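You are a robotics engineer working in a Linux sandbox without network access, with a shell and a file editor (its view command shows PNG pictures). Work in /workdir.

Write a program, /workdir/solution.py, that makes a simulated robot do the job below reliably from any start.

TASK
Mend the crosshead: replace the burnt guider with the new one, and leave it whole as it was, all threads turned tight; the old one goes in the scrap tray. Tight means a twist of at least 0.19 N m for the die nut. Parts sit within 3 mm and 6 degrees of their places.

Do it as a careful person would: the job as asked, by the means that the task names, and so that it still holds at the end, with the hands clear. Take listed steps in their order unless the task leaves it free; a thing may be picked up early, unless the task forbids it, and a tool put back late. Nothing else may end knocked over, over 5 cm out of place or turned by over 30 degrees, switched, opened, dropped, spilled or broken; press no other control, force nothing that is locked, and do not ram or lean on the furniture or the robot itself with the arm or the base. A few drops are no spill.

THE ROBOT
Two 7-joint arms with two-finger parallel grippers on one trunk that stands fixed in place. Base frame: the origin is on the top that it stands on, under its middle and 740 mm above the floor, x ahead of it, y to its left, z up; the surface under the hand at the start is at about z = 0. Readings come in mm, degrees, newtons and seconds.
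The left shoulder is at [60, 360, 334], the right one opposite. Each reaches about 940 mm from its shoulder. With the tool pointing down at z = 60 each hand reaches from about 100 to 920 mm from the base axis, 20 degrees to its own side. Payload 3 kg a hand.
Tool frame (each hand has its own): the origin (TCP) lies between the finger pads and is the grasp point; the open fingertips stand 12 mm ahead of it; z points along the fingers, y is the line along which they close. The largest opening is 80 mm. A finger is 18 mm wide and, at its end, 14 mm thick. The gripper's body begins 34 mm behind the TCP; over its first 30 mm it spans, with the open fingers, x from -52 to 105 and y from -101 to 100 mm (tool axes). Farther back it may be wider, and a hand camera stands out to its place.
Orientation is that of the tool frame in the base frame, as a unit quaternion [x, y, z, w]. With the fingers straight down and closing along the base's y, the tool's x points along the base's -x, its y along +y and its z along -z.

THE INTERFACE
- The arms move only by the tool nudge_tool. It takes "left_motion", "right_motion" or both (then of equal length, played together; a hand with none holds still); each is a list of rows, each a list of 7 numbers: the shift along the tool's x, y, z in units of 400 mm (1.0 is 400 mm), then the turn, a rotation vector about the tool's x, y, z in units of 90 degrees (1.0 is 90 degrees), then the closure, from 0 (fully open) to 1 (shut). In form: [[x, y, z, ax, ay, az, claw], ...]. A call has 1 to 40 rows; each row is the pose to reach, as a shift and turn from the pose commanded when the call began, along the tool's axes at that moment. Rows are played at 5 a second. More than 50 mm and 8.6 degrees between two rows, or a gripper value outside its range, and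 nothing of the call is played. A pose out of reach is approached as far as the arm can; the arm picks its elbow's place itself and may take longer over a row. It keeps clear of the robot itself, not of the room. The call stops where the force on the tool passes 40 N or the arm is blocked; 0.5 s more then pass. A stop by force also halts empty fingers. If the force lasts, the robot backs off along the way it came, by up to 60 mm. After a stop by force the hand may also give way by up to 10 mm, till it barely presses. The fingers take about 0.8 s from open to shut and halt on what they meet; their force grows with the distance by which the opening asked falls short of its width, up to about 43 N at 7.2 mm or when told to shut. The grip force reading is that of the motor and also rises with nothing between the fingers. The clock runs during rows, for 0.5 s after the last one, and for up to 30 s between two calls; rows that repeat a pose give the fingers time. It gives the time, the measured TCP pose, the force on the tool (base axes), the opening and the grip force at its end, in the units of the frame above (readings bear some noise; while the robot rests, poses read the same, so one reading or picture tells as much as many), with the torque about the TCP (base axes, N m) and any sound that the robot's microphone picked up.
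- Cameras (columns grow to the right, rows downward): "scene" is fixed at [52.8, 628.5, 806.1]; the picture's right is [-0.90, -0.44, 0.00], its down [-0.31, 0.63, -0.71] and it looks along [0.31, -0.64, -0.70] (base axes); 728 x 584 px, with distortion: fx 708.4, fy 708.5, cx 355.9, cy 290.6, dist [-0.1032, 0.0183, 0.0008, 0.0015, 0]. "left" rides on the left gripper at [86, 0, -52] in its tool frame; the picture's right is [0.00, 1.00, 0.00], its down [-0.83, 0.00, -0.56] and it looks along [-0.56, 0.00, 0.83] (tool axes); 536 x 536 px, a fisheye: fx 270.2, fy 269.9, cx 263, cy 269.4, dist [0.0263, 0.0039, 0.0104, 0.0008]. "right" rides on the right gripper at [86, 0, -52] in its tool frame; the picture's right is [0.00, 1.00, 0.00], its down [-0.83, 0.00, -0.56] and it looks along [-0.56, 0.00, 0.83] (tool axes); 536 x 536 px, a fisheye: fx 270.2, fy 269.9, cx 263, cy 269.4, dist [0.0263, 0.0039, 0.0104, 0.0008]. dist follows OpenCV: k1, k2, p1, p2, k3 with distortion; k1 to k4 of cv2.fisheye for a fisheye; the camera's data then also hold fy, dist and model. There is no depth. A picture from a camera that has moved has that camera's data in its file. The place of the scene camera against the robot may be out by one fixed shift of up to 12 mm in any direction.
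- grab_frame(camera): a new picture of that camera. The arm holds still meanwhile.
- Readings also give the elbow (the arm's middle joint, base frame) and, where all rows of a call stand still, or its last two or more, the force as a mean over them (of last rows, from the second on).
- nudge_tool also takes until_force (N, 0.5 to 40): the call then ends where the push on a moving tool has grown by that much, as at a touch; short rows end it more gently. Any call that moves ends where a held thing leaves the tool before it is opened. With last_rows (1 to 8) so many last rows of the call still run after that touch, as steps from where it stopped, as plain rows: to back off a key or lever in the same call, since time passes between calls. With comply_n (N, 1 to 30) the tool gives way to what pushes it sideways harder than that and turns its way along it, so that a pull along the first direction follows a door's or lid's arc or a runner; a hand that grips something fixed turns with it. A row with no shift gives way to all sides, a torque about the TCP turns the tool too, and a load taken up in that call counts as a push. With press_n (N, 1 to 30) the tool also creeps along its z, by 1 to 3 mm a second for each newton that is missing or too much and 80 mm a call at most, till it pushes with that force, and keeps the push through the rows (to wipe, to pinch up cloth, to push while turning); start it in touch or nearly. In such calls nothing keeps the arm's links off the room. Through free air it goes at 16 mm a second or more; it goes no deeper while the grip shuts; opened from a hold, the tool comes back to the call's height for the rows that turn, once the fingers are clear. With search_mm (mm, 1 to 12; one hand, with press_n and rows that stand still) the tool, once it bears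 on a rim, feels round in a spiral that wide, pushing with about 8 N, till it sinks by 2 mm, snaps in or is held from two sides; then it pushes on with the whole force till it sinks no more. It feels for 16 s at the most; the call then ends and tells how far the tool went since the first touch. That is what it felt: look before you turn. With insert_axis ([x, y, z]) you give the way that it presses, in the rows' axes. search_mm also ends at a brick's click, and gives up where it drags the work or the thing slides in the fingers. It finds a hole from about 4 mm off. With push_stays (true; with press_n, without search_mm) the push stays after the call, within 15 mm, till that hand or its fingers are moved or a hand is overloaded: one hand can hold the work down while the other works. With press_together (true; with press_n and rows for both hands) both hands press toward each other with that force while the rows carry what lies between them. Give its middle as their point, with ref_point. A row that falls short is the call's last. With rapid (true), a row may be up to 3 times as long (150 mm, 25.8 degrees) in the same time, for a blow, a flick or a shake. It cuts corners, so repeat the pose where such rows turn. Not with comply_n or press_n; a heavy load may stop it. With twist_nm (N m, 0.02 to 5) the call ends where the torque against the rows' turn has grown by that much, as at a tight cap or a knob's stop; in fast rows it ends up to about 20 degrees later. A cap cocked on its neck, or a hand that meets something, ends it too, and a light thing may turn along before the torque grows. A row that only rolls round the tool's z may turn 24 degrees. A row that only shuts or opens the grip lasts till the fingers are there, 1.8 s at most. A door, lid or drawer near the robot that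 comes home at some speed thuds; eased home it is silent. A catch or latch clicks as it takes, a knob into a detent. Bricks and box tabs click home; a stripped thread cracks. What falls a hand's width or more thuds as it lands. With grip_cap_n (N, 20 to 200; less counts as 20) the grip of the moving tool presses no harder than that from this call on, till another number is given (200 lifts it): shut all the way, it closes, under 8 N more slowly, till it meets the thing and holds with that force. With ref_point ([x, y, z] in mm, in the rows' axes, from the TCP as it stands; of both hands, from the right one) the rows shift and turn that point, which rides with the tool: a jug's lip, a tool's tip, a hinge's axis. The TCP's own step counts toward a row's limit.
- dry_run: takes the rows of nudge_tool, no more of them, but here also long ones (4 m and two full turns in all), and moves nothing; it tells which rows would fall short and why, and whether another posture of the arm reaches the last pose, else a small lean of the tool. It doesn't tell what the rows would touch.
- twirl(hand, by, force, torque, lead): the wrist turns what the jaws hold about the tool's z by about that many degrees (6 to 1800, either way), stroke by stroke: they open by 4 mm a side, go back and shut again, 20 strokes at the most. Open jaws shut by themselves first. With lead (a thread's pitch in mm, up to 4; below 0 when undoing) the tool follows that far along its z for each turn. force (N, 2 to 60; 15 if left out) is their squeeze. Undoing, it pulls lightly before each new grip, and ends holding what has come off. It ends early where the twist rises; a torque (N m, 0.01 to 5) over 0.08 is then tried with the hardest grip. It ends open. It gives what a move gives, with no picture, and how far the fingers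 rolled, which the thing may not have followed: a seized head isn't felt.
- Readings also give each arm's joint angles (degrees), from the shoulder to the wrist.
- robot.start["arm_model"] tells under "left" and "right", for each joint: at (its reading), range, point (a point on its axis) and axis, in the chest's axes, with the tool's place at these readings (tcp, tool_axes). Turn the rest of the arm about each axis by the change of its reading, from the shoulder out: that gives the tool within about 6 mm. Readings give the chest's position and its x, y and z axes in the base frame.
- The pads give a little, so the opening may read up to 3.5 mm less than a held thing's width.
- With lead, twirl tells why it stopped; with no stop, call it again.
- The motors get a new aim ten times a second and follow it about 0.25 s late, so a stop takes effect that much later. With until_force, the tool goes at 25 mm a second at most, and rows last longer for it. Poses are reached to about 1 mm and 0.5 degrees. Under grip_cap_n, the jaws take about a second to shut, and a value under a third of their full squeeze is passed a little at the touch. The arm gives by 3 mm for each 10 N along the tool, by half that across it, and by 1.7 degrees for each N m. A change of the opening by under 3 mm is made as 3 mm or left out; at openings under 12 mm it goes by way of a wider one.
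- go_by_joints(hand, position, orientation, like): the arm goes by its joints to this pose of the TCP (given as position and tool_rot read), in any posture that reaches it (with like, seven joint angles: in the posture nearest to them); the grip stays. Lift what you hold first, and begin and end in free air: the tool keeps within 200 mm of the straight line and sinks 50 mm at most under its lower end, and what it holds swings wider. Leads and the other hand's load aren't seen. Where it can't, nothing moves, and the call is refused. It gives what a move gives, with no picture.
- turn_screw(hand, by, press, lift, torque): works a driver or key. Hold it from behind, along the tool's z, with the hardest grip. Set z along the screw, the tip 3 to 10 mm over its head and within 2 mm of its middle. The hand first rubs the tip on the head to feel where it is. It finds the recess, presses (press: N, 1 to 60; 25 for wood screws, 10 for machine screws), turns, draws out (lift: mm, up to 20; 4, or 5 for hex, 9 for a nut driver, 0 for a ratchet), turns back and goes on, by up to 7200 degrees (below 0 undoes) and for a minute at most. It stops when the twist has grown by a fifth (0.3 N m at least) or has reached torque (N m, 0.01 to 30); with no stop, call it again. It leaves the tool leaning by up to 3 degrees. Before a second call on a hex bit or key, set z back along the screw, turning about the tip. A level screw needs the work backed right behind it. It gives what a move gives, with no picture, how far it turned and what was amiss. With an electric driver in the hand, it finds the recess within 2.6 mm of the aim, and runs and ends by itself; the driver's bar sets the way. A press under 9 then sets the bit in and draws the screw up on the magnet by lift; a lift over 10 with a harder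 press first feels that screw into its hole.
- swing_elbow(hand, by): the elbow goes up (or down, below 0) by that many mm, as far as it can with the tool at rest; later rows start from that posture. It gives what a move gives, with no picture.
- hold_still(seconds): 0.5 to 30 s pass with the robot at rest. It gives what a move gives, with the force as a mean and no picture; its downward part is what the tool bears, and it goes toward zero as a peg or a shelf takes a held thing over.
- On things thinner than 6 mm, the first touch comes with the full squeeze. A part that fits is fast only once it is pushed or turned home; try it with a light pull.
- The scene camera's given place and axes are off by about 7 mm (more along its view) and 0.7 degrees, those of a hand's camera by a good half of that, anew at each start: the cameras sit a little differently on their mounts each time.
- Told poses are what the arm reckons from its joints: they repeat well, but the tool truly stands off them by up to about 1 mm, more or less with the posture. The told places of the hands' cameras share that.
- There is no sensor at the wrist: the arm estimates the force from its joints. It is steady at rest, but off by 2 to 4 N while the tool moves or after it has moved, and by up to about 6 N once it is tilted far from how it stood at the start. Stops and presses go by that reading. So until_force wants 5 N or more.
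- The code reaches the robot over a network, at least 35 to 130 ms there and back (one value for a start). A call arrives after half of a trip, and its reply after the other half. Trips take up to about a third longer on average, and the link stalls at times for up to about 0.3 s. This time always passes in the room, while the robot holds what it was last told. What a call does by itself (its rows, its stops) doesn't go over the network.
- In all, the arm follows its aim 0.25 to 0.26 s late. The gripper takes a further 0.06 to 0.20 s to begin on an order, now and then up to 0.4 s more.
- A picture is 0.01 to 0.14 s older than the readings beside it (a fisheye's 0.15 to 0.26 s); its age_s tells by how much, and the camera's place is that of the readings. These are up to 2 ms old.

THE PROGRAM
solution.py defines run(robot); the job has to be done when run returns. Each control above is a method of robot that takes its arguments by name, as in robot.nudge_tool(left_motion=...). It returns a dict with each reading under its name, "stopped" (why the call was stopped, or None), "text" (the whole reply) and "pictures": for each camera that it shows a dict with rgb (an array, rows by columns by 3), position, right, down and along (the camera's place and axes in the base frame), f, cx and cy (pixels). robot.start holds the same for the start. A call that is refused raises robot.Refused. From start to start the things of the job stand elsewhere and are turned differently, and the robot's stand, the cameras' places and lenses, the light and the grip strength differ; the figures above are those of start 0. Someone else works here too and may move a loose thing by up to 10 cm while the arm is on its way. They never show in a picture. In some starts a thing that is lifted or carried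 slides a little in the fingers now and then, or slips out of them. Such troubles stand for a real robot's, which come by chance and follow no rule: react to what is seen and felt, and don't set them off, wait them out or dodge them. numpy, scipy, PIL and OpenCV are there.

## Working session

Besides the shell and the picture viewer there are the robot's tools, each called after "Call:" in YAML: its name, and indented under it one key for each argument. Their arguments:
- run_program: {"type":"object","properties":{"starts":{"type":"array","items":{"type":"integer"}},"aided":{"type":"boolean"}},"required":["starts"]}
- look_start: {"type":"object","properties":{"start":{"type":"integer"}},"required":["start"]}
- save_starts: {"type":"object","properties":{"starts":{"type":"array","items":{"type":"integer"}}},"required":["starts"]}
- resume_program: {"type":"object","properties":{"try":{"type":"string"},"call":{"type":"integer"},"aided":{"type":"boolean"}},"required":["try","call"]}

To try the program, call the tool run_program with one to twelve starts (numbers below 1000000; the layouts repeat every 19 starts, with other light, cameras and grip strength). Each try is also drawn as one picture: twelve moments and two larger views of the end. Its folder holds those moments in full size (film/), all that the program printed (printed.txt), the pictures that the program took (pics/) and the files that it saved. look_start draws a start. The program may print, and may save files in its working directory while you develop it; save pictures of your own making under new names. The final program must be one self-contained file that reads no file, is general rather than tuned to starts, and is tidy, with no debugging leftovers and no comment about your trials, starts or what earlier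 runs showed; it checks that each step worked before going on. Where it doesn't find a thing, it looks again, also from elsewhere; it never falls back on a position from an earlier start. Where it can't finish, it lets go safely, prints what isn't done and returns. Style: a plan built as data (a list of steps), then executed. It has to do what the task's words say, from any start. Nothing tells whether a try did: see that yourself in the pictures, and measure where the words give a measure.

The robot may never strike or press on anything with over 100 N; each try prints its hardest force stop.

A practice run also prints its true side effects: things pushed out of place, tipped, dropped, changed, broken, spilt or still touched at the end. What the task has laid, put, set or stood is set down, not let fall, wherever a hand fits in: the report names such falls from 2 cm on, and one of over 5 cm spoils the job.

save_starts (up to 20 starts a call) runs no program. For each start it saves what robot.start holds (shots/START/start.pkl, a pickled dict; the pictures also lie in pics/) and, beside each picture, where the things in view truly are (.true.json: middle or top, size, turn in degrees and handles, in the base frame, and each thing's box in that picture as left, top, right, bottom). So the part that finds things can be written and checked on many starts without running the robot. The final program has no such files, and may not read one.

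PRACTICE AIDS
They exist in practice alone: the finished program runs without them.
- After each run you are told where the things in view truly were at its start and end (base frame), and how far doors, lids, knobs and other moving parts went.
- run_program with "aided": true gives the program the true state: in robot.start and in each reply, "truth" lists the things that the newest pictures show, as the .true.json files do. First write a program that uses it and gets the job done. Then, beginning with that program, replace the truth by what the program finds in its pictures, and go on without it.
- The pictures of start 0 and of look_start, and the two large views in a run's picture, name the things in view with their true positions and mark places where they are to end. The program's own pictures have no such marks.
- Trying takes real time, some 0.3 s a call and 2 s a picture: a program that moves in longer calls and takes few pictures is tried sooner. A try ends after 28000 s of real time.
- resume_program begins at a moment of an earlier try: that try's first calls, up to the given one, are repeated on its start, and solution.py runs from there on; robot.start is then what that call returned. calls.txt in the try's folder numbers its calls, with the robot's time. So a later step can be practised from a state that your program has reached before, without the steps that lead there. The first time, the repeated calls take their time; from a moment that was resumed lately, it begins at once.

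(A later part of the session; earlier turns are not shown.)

Call:
run_program:
  starts: [4021,4022,4023,4024,4025,4026,4027,61234,72345,183456,294567,905678]
  aided: false

```text
start 4021: the program ran to its end; ended at 483 s after 288 calls; force stops 0; side effects: none; picture: runs/064_start4021/film.png
truly, at the start (base frame, mm): new guider middle [186.0, 153.0, 25.0], turned 48.0 degrees; crosshead die middle [255.0, 200.0, 130.0], turned -90.0 degrees; pressure ring middle [255.0, 200.0, 139.0], turned -90.0 degrees; die nut middle [255.0, 200.0, 115.0], turned -90.0 degrees; scrap top [330.0, -11.0, 4.0], turned -66.0 degrees; leaflet middle [579.0, 154.0, 133.0], turned -100.0 degrees; scrap tray middle [330.0, -11.0, 18.0], turned -66.0 degrees
truly, at the end (base frame, mm): new guider middle [255.0, 200.0, 99.0], turned 107.0 degrees; crosshead die middle [255.0, 199.0, 130.0], turned -90.0 degrees; pressure ring middle [255.0, 199.0, 139.0], turned -89.0 degrees; die nut middle [255.0, 200.0, 115.0], turned -92.0 degrees; burnt guider middle [332.0, -10.0, 29.0], turned -152.0 degrees; scrap top [330.0, -11.0, 4.0], turned -66.0 degrees; scrap tray middle [330.0, -11.0, 18.0], turned -66.0 degrees; leaflet middle [579.0, 154.0, 133.0], turned -100.0 degrees
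The crosshead is mended.

start 4022: the program ran to its end; ended at 526 s after 319 calls; force stops 0; side effects: none; picture: runs/064_start4022/film.png
truly, at the start (base frame, mm): new guider middle [151.0, -37.0, 25.0], turned 126.0 degrees; crosshead die middle [255.0, 50.0, 130.0], turned -90.0 degrees; pressure ring middle [255.0, 50.0, 139.0], turned -90.0 degrees; die nut middle [255.0, 50.0, 115.0], turned -90.0 degrees; scrap top [321.0, -98.0, 4.0], turned -173.0 degrees; leaflet middle [579.0, 65.0, 133.0], turned -94.0 degrees; scrap tray middle [321.0, -98.0, 18.0], turned -173.0 degrees
truly, at the end (base frame, mm): crosshead die middle [255.0, 49.0, 130.0], turned -90.0 degrees; pressure ring middle [256.0, 49.0, 139.0], turned -89.0 degrees; die nut middle [255.0, 50.0, 115.0], turned -104.0 degrees; burnt guider middle [321.0, -97.0, 29.0], turned -105.0 degrees; scrap top [321.0, -98.0, 4.0], turned -173.0 degrees; scrap tray middle [321.0, -98.0, 18.0], turned -173.0 degrees; leaflet middle [579.0, 65.0, 133.0], turned -94.0 degrees
Trying again: the fingers have not closed on the part.
Trying again: the die carrier is not where it was.
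The crosshead is mended.

start 4023: the program ran to its end; ended at 460 s after 288 calls; force stops 0; side effects: none; picture: runs/064_start4023/film.png
truly, at the start (base frame, mm): new guider middle [427.0, 66.0, 25.0], turned -155.0 degrees; crosshead die middle [305.0, 150.0, 130.0], turned -90.0 degrees; pressure ring middle [305.0, 150.0, 139.0], turned -90.0 degrees; die nut middle [305.0, 150.0, 115.0], turned -90.0 degrees; scrap top [364.0, -118.0, 4.0], turned -60.0 degrees; leaflet middle [605.0, 119.0, 133.0], turned -82.0 degrees; scrap tray middle [364.0, -118.0, 18.0], turned -60.0 degrees
truly, at the end (base frame, mm): new guider middle [305.0, 150.0, 99.0], turned -140.0 degrees; crosshead die middle [305.0, 149.0, 130.0], turned -135.0 degrees; pressure ring middle [306.0, 149.0, 139.0], turned -90.0 degrees; die nut middle [305.0, 150.0, 115.0], turned -103.0 degrees; burnt guider middle [363.0, -120.0, 29.0], turned -134.0 degrees; scrap top [364.0, -118.0, 4.0], turned -60.0 degrees; leaflet middle [605.0, 119.0, 133.0], turned -82.0 degrees; scrap tray middle [364.0, -118.0, 18.0], turned -60.0 degrees
The crosshead is mended.

start 4024: the program ran to its end; ended at 547 s after 338 calls; force stops 0; side effects: none; picture: runs/064_start4024/film.png
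truly, at the start (base frame, mm): new guider middle [146.0, -116.0, 25.0], turned -142.0 degrees; crosshead die middle [255.0, 0.0, 130.0], turned -90.0 degrees; pressure ring middle [255.0, 0.0, 139.0], turned -90.0 degrees; die nut middle [255.0, 0.0, 115.0], turned -90.0 degrees; scrap top [322.0, -249.0, 4.0], turned -89.0 degrees; leaflet middle [560.0, -79.0, 133.0], turned -100.0 degrees; scrap tray middle [322.0, -249.0, 18.0], turned -89.0 degrees
truly, at the end (base frame, mm): crosshead die middle [256.0, -1.0, 130.0], turned -83.0 degrees; pressure ring middle [256.0, -1.0, 139.0], turned -90.0 degrees; die nut middle [255.0, 0.0, 115.0], turned -100.0 degrees; burnt guider middle [322.0, -249.0, 29.0], turned -164.0 degrees; scrap top [322.0, -249.0, 4.0], turned -89.0 degrees; leaflet middle [560.0, -79.0, 133.0], turned -100.0 degrees; scrap tray middle [322.0, -249.0, 18.0], turned -89.0 degrees
Trying again: the arm falls short of its aim.
The crosshead is mended.

start 4025: the program ran to its end; ended at 492 s after 320 calls; force stops 0; side effects: none; picture: runs/064_start4025/film.png
truly, at the start (base frame, mm): new guider middle [99.0, -186.0, 25.0], turned 130.0 degrees; crosshead die middle [255.0, 50.0, 130.0], turned -90.0 degrees; pressure ring middle [255.0, 50.0, 139.0], turned -90.0 degrees; die nut middle [255.0, 50.0, 115.0], turned -90.0 degrees; scrap top [287.0, -119.0, 4.0], turned 108.0 degrees; leaflet middle [516.0, 141.0, 133.0], turned -98.0 degrees; scrap tray middle [287.0, -119.0, 18.0], turned 108.0 degrees
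truly, at the end (base frame, mm): crosshead die middle [255.0, 50.0, 130.0], turned -90.0 degrees; pressure ring middle [255.0, 50.0, 139.0], turned -89.0 degrees; die nut middle [255.0, 50.0, 115.0], turned -87.0 degrees; burnt guider middle [287.0, -121.0, 29.0], turned -150.0 degrees; scrap top [287.0, -119.0, 4.0], turned 108.0 degrees; scrap tray middle [287.0, -119.0, 18.0], turned 108.0 degrees; leaflet middle [516.0, 141.0, 133.0], turned -98.0 degrees
Trying again: the arm falls short of its aim.
The crosshead is mended.

start 4026: the program ran to its end; ended at 557 s after 317 calls; force stops 0; side effects: none; picture: runs/064_start4026/film.png
truly, at the start (base frame, mm): new guider middle [201.0, 114.0, 25.0], turned -10.0 degrees; crosshead die middle [255.0, 200.0, 130.0], turned -90.0 degrees; pressure ring middle [255.0, 200.0, 139.0], turned -90.0 degrees; die nut middle [255.0, 200.0, 115.0], turned -90.0 degrees; scrap top [307.0, 7.0, 4.0], turned -3.0 degrees; leaflet middle [568.0, 260.0, 133.0], turned -94.0 degrees; scrap tray middle [307.0, 7.0, 18.0], turned -3.0 degrees
truly, at the end (base frame, mm): crosshead die middle [256.0, 199.0, 130.0], turned -61.0 degrees; pressure ring middle [256.0, 199.0, 139.0], turned -90.0 degrees; die nut middle [255.0, 200.0, 115.0], turned -94.0 degrees; burnt guider middle [308.0, 6.0, 29.0], turned -107.0 degrees; scrap top [307.0, 7.0, 4.0], turned -3.0 degrees; scrap tray middle [307.0, 7.0, 18.0], turned -3.0 degrees; leaflet middle [568.0, 260.0, 133.0], turned -94.0 degrees
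Trying again: the crosshead die has slipped from the fingers.
The crosshead is mended.

start 4027: the program ran to its end; ended at 482 s after 292 calls; force stops 0; side effects: none; picture: runs/064_start4027/film.png
truly, at the start (base frame, mm): new guider middle [174.0, -41.0, 25.0], turned 30.0 degrees; crosshead die middle [305.0, 100.0, 130.0], turned -90.0 degrees; pressure ring middle [305.0, 100.0, 139.0], turned -90.0 degrees; die nut middle [305.0, 100.0, 115.0], turned -90.0 degrees; scrap top [397.0, -158.0, 4.0], turned -102.0 degrees; leaflet middle [494.0, 156.0, 133.0], turned -83.0 degrees; scrap tray middle [397.0, -158.0, 18.0], turned -102.0 degrees
truly, at the end (base frame, mm): crosshead die middle [306.0, 99.0, 130.0], turned -73.0 degrees; pressure ring middle [306.0, 99.0, 139.0], turned -90.0 degrees; die nut middle [305.0, 100.0, 115.0], turned -100.0 degrees; burnt guider middle [396.0, -159.0, 29.0], turned -120.0 degrees; scrap top [397.0, -158.0, 4.0], turned -102.0 degrees; leaflet middle [494.0, 156.0, 133.0], turned -83.0 degrees; scrap tray middle [397.0, -158.0, 18.0], turned -102.0 degrees
The crosshead is mended.

start 61234: the program ran to its end; ended at 505 s after 319 calls; force stops 0; side effects: none; picture: runs/064_start61234/film.png
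truly, at the start (base frame, mm): new guider middle [99.0, -186.0, 25.0], turned 130.0 degrees; crosshead die middle [255.0, 50.0, 130.0], turned -90.0 degrees; pressure ring middle [255.0, 50.0, 139.0], turned -90.0 degrees; die nut middle [255.0, 50.0, 115.0], turned -90.0 degrees; scrap top [287.0, -119.0, 4.0], turned 108.0 degrees; leaflet middle [516.0, 142.0, 133.0], turned -98.0 degrees
truly, at the end (base frame, mm): crosshead die middle [255.0, 49.0, 130.0], turned -89.0 degrees; pressure ring middle [256.0, 49.0, 139.0], turned -90.0 degrees; die nut middle [255.0, 50.0, 115.0], turned -101.0 degrees; burnt guider middle [287.0, -121.0, 29.0], turned -150.0 degrees; scrap top [287.0, -119.0, 4.0], turned 108.0 degrees; scrap tray middle [287.0, -119.0, 18.0], turned 108.0 degrees; leaflet middle [516.0, 142.0, 133.0], turned -98.0 degrees
The crosshead is mended.

start 72345: the program ran to its end; ended at 499 s after 302 calls; force stops 0; side effects: none; picture: runs/064_start72345/film.png
truly, at the start (base frame, mm): new guider middle [186.0, 153.0, 25.0], turned 48.0 degrees; crosshead die middle [255.0, 200.0, 130.0], turned -90.0 degrees; pressure ring middle [255.0, 200.0, 139.0], turned -90.0 degrees; die nut middle [255.0, 200.0, 115.0], turned -90.0 degrees; scrap top [330.0, -11.0, 4.0], turned -66.0 degrees; leaflet middle [579.0, 154.0, 133.0], turned -100.0 degrees; scrap tray middle [330.0, -11.0, 18.0], turned -66.0 degrees
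truly, at the end (base frame, mm): new guider middle [255.0, 200.0, 99.0], turned 108.0 degrees; crosshead die middle [255.0, 199.0, 130.0], turned -87.0 degrees; pressure ring middle [256.0, 200.0, 139.0], turned -90.0 degrees; die nut middle [255.0, 200.0, 115.0], turned -64.0 degrees; burnt guider middle [330.0, -13.0, 29.0], turned -150.0 degrees; scrap top [330.0, -11.0, 4.0], turned -66.0 degrees; scrap tray middle [330.0, -11.0, 18.0], turned -66.0 degrees; leaflet middle [579.0, 154.0, 133.0], turned -100.0 degrees
The crosshead is mended.

start 183456: the program ran to its end; ended at 468 s after 292 calls; force stops 0; side effects: none; picture: runs/064_start183456/film.png
truly, at the start (base frame, mm): new guider middle [359.0, -11.0, 9.0], turned 1.0 degrees; crosshead die middle [305.0, 100.0, 130.0], turned -90.0 degrees; pressure ring middle [305.0, 100.0, 139.0], turned -90.0 degrees; die nut middle [305.0, 100.0, 115.0], turned -90.0 degrees; scrap top [172.0, -68.0, 4.0], turned -85.0 degrees; leaflet middle [629.0, 16.0, 133.0], turned -93.0 degrees
truly, at the end (base frame, mm): new guider middle [305.0, 100.0, 99.0], turned 45.0 degrees; crosshead die middle [305.0, 99.0, 130.0], turned -86.0 degrees; pressure ring middle [305.0, 99.0, 139.0], turned -89.0 degrees; die nut middle [305.0, 100.0, 115.0], turned -102.0 degrees; burnt guider middle [173.0, -68.0, 29.0], turned -45.0 degrees; scrap top [172.0, -68.0, 4.0], turned -85.0 degrees; scrap tray middle [172.0, -68.0, 18.0], turned -85.0 degrees; leaflet middle [629.0, 16.0, 133.0], turned -93.0 degrees
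The crosshead is mended.

start 294567: the program ran to its end; ended at 582 s after 383 calls; force stops 0; side effects: none; picture: runs/064_start294567/film.png
truly, at the start (base frame, mm): new guider middle [454.0, 121.0, 25.0], turned 0.0 degrees; crosshead die middle [305.0, 150.0, 130.0], turned -90.0 degrees; pressure ring middle [305.0, 150.0, 139.0], turned -90.0 degrees; die nut middle [305.0, 150.0, 115.0], turned -90.0 degrees; scrap top [415.0, -111.0, 4.0], turned 102.0 degrees; leaflet middle [626.0, 34.0, 133.0], turned -95.0 degrees; scrap tray middle [415.0, -111.0, 18.0], turned 102.0 degrees
truly, at the end (base frame, mm): new guider middle [305.0, 150.0, 99.0], turned -16.0 degrees; crosshead die middle [305.0, 149.0, 130.0], turned -90.0 degrees; pressure ring middle [305.0, 150.0, 139.0], turned -75.0 degrees; die nut middle [305.0, 150.0, 115.0], turned -133.0 degrees; burnt guider middle [415.0, -112.0, 29.0], turned -150.0 degrees; scrap top [415.0, -111.0, 4.0], turned 102.0 degrees; leaflet middle [626.0, 34.0, 133.0], turned -95.0 degrees; scrap tray middle [415.0, -111.0, 18.0], turned 102.0 degrees
Trying again: the die nut is not where it was.
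The crosshead is mended.

start 905678: the program ran to its end; ended at 484 s after 291 calls; force stops 1, the hardest at 40 N; side effects: none; picture: runs/064_start905678/film.png
truly, at the start (base frame, mm): new guider middle [301.0, 36.0, 25.0], turned -127.0 degrees; crosshead die middle [305.0, 150.0, 130.0], turned -90.0 degrees; pressure ring middle [305.0, 150.0, 139.0], turned -90.0 degrees; die nut middle [305.0, 150.0, 115.0], turned -90.0 degrees; scrap top [364.0, -88.0, 4.0], turned -112.0 degrees; leaflet middle [509.0, 241.0, 133.0], turned -81.0 degrees
truly, at the end (base frame, mm): new guider middle [305.0, 150.0, 99.0], turned -130.0 degrees; crosshead die middle [305.0, 149.0, 130.0], turned -85.0 degrees; pressure ring middle [304.0, 149.0, 139.0], turned -89.0 degrees; die nut middle [305.0, 150.0, 115.0], turned -102.0 degrees; burnt guider middle [364.0, -89.0, 29.0], turned -74.0 degrees; scrap top [364.0, -88.0, 4.0], turned -112.0 degrees; leaflet middle [509.0, 241.0, 133.0], turned -81.0 degrees; scrap tray middle [364.0, -88.0, 18.0], turned -112.0 degrees
The crosshead is mended.
```

View /workdir/runs/064_start4023/film.png

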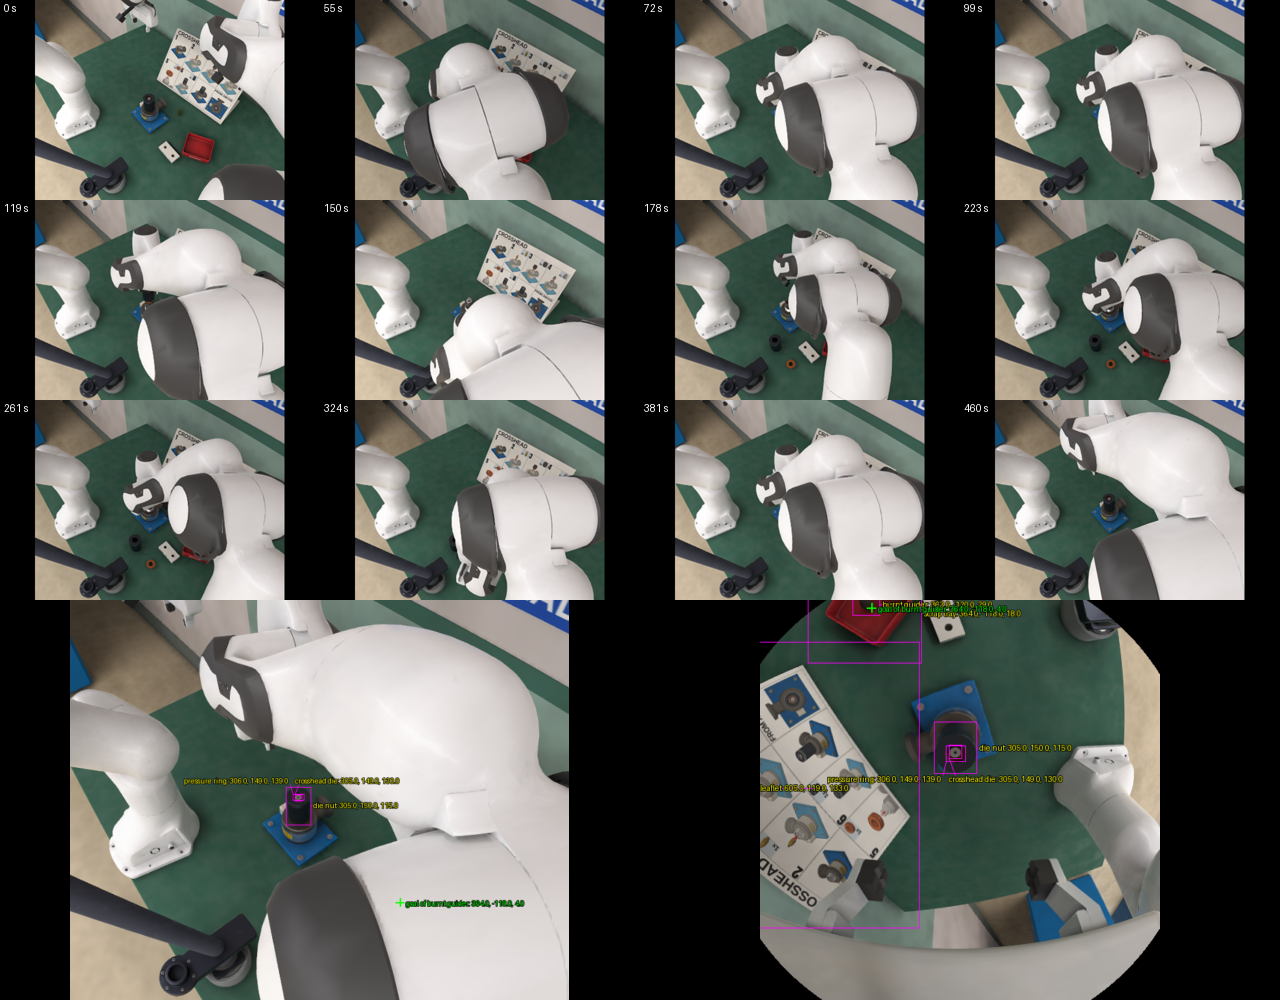

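```bash
cd /workdir; sed -n 1,140p solution.py; ls runs/064_start4023 runs/064_start4023/film | head -40
```

```text
"""Mend the crosshead: take it apart, swap the burnt guider for the new one, and build it up again.

The hand camera is calibrated on the crosshead itself. Every part is a turned shape whose outline is
fitted to the pictures: on the bench, in the fingers and on its seat. A height map of the bench keeps
the hand clear of everything. Lengths are in mm, angles in degrees, forces in N.
"""
from dataclasses import dataclass, replace
from itertools import chain

import cv2
import numpy as np
from scipy.spatial.transform import Rotation

UP = np.array([0.0, 0.0, 1.0])


class Trouble(Exception):
    """A step went wrong in a way that another attempt may put right."""


class Dropped(Trouble):
    """The held part has left the fingers."""


class Blocked(Trouble):
    """The hand has met something where there should be room."""


class Unreachable(Trouble):
    """The arm cannot get where it should go."""


class GiveUp(Exception):
    """The job cannot be finished."""


def turn(axis, degrees):
    """Rotation matrix about one of the axes 'x', 'y', 'z'."""
    c, s = np.cos(np.radians(degrees)), np.sin(np.radians(degrees))
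    return np.array({'x': [[1, 0, 0], [0, c, -s], [0, s, c]],
                     'y': [[c, 0, s], [0, 1, 0], [-s, 0, c]],
                     'z': [[c, -s, 0], [s, c, 0], [0, 0, 1]]}[axis])


def grid(*axes):
    """All combinations of the given coordinates, one point a row."""
    return np.stack(np.meshgrid(*axes, indexing='ij'), -1).reshape(-1, len(axes)).astype(float)


def circle(radius, z, count, centre=(0.0, 0.0)):
    """Points on a level circle, and the tangents there."""
    angle = np.linspace(0, 2 * np.pi, count, endpoint=False)
    c, s = np.cos(angle), np.sin(angle)
    return np.c_[centre[0] + radius * c, centre[1] + radius * s, np.full(count, z)], np.c_[-s, c, 0 * c]


def line(start, end, spacing):
    """Points along a straight edge, and the tangents there."""
    start, span = np.array(start, float), np.subtract(end, start)
    count = max(1, int(np.linalg.norm(span) / spacing))
    share = (np.arange(count) + 0.5) / count
    return start + share[:, None] * span, np.tile(span / np.linalg.norm(span), (count, 1))


@dataclass(frozen=True, eq=False)
class Pose:
    """Where a thing or the tool is: its origin, its heading (yaw) and its lean about its own y (pitch)."""
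    at: np.ndarray
    yaw: float = 0.0
    pitch: float = 0.0

    @property
    def axes(self):
        return turn('z', self.yaw) @ turn('y', self.pitch)

    @property
    def axis(self):
        return self.axes[:, 2]

    @property
    def lies(self):
        return bool(abs(self.axis[2]) < 0.7)

    def shifted(self, by):
        return replace(self, at=self.at + by)

    def moved(self, x, y, z=0.0):
        """Shifted along its own axes."""
        return replace(self, at=self.to_base([x, y, z]))

    def to_base(self, points):
        return np.asarray(points) @ self.axes.T + self.at

    def to_own(self, points):
        return (np.asarray(points) - self.at) @ self.axes

    def carrying(self, held):
        """The pose of a turned part that has the pose `held` in this frame; held with a yaw, its axis is along y."""
        return Pose(self.to_base(held.at), self.yaw + held.yaw, held.pitch + (0 if held.yaw else self.pitch))


# ---------------------------------------------------------------------------------------------- shapes

class Turned:
    """A turned shape, given by its section: corners (radius, height, mark).

    The mark is 1 where a rim shows, and 2 for a shoulder that shows only against the background.
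    """
    CELL = 0.25

    def __init__(self, section):
        section = np.array(section, float)
        self.corners = section[:, :2]
        self.rims, self.shoulders = self.corners[section[:, 2] == 1], np.flatnonzero(section[:, 2] == 2)
        self.radius, self.height = self.corners.max(0)
        self.flat_top = bool(self.corners[self.corners[:, 1] > self.height - 1, 0].max() > 7)
        solid = np.zeros((int(self.height / self.CELL) + 8, int(self.radius / self.CELL) + 8), np.uint8)
        cv2.fillPoly(solid, [np.round(self.corners / self.CELL + [0, 4]).astype(np.int32)], 1)
        self.solid = cv2.erode(solid, np.ones((5, 5), np.uint8)) > 0
        self.hull = np.vstack([circle(r, z, 16)[0] for r, z in self.corners if r > 0])

    def contains(self, points):
        row = np.clip(points[..., 2] / self.CELL + 4.5, 0, self.solid.shape[0] - 1).astype(int)
        column = np.minimum(np.hypot(points[..., 0], points[..., 1]) / self.CELL + 0.5, self.solid.shape[1] - 1)
        return self.solid[row, column.astype(int)]

    def hides(self, points, eye):
        """Which of the points (in the shape's frame) the shape covers for this eye."""
        sight = eye - points
        sight /= np.linalg.norm(sight, axis=1)[:, None]
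        along = ((UP * self.height / 2 - points) * sight).sum(1)
        span = np.hypot(self.radius, self.height / 2)
        steps = np.maximum(along[:, None] + np.arange(-span, span, 1.5), 0)
        return self.contains(points[:, None] + steps[..., None] * sight[:, None]).any(1)

    def outline(self, eye):
        """Rims and side contours, covered or not."""
        pieces = [circle(r, z, int(np.clip(2.5 * r, 10, 56))) for r, z in self.rims]
        for index in self.shoulders:
            points, tangents = circle(*self.corners[index], 24)
runs/064_start4023:
calls.txt
film
film.png
pics
printed.txt
solution.py

runs/064_start4023/film:
00_0s.png
01_55s.png
02_72s.png
03_99s.png
04_119s.png
05_150s.png
06_178s.png
07_223s.png
08_261s.png
09_324s.png
10_381s.png
11_460s.png
```

```bash
cd /workdir; cmp solution.py runs/064_start4023/solution.py && cmp solution.py runs/063_start4009/solution.py && echo "same file"; for d in runs/063_start* runs/064_start*; do echo "$d: $(tr '\n' '|' < $d/printed.txt)"; done
```

```text
same file
runs/063_start4009: Trying again: the die carrier has slipped from the fingers.|The crosshead is mended.|
runs/063_start4010: The crosshead is mended.|
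runs/063_start4011: The crosshead is mended.|
runs/063_start4012: The crosshead is mended.|
runs/063_start4013: The crosshead is mended.|
runs/063_start4014: Trying again: the die carrier is not where it was.|The crosshead is mended.|
runs/063_start4015: The crosshead is mended.|
runs/063_start4016: The crosshead is mended.|
runs/063_start4017: The crosshead is mended.|
runs/063_start4018: Trying again: the fingers have not closed on the part.|Trying again: the die carrier is not where it was.|The crosshead is mended.|
runs/063_start4019: The crosshead is mended.|
runs/063_start4020: Trying again: the die carrier is not where it was.|The crosshead is mended.|
runs/064_start183456: The crosshead is mended.|
runs/064_start294567: Trying again: the die nut is not where it was.|The crosshead is mended.|
runs/064_start4021: The crosshead is mended.|
runs/064_start4022: Trying again: the fingers have not closed on the part.|Trying again: the die carrier is not where it was.|The crosshead is mended.|
runs/064_start4023: The crosshead is mended.|
runs/064_start4024: Trying again: the arm falls short of its aim.|The crosshead is mended.|
runs/064_start4025: Trying again: the arm falls short of its aim.|The crosshead is mended.|
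runs/064_start4026: Trying again: the crosshead die has slipped from the fingers.|The crosshead is mended.|
runs/064_start4027: The crosshead is mended.|
runs/064_start61234: The crosshead is mended.|
runs/064_start72345: The crosshead is mended.|
runs/064_start905678: The crosshead is mended.|
```

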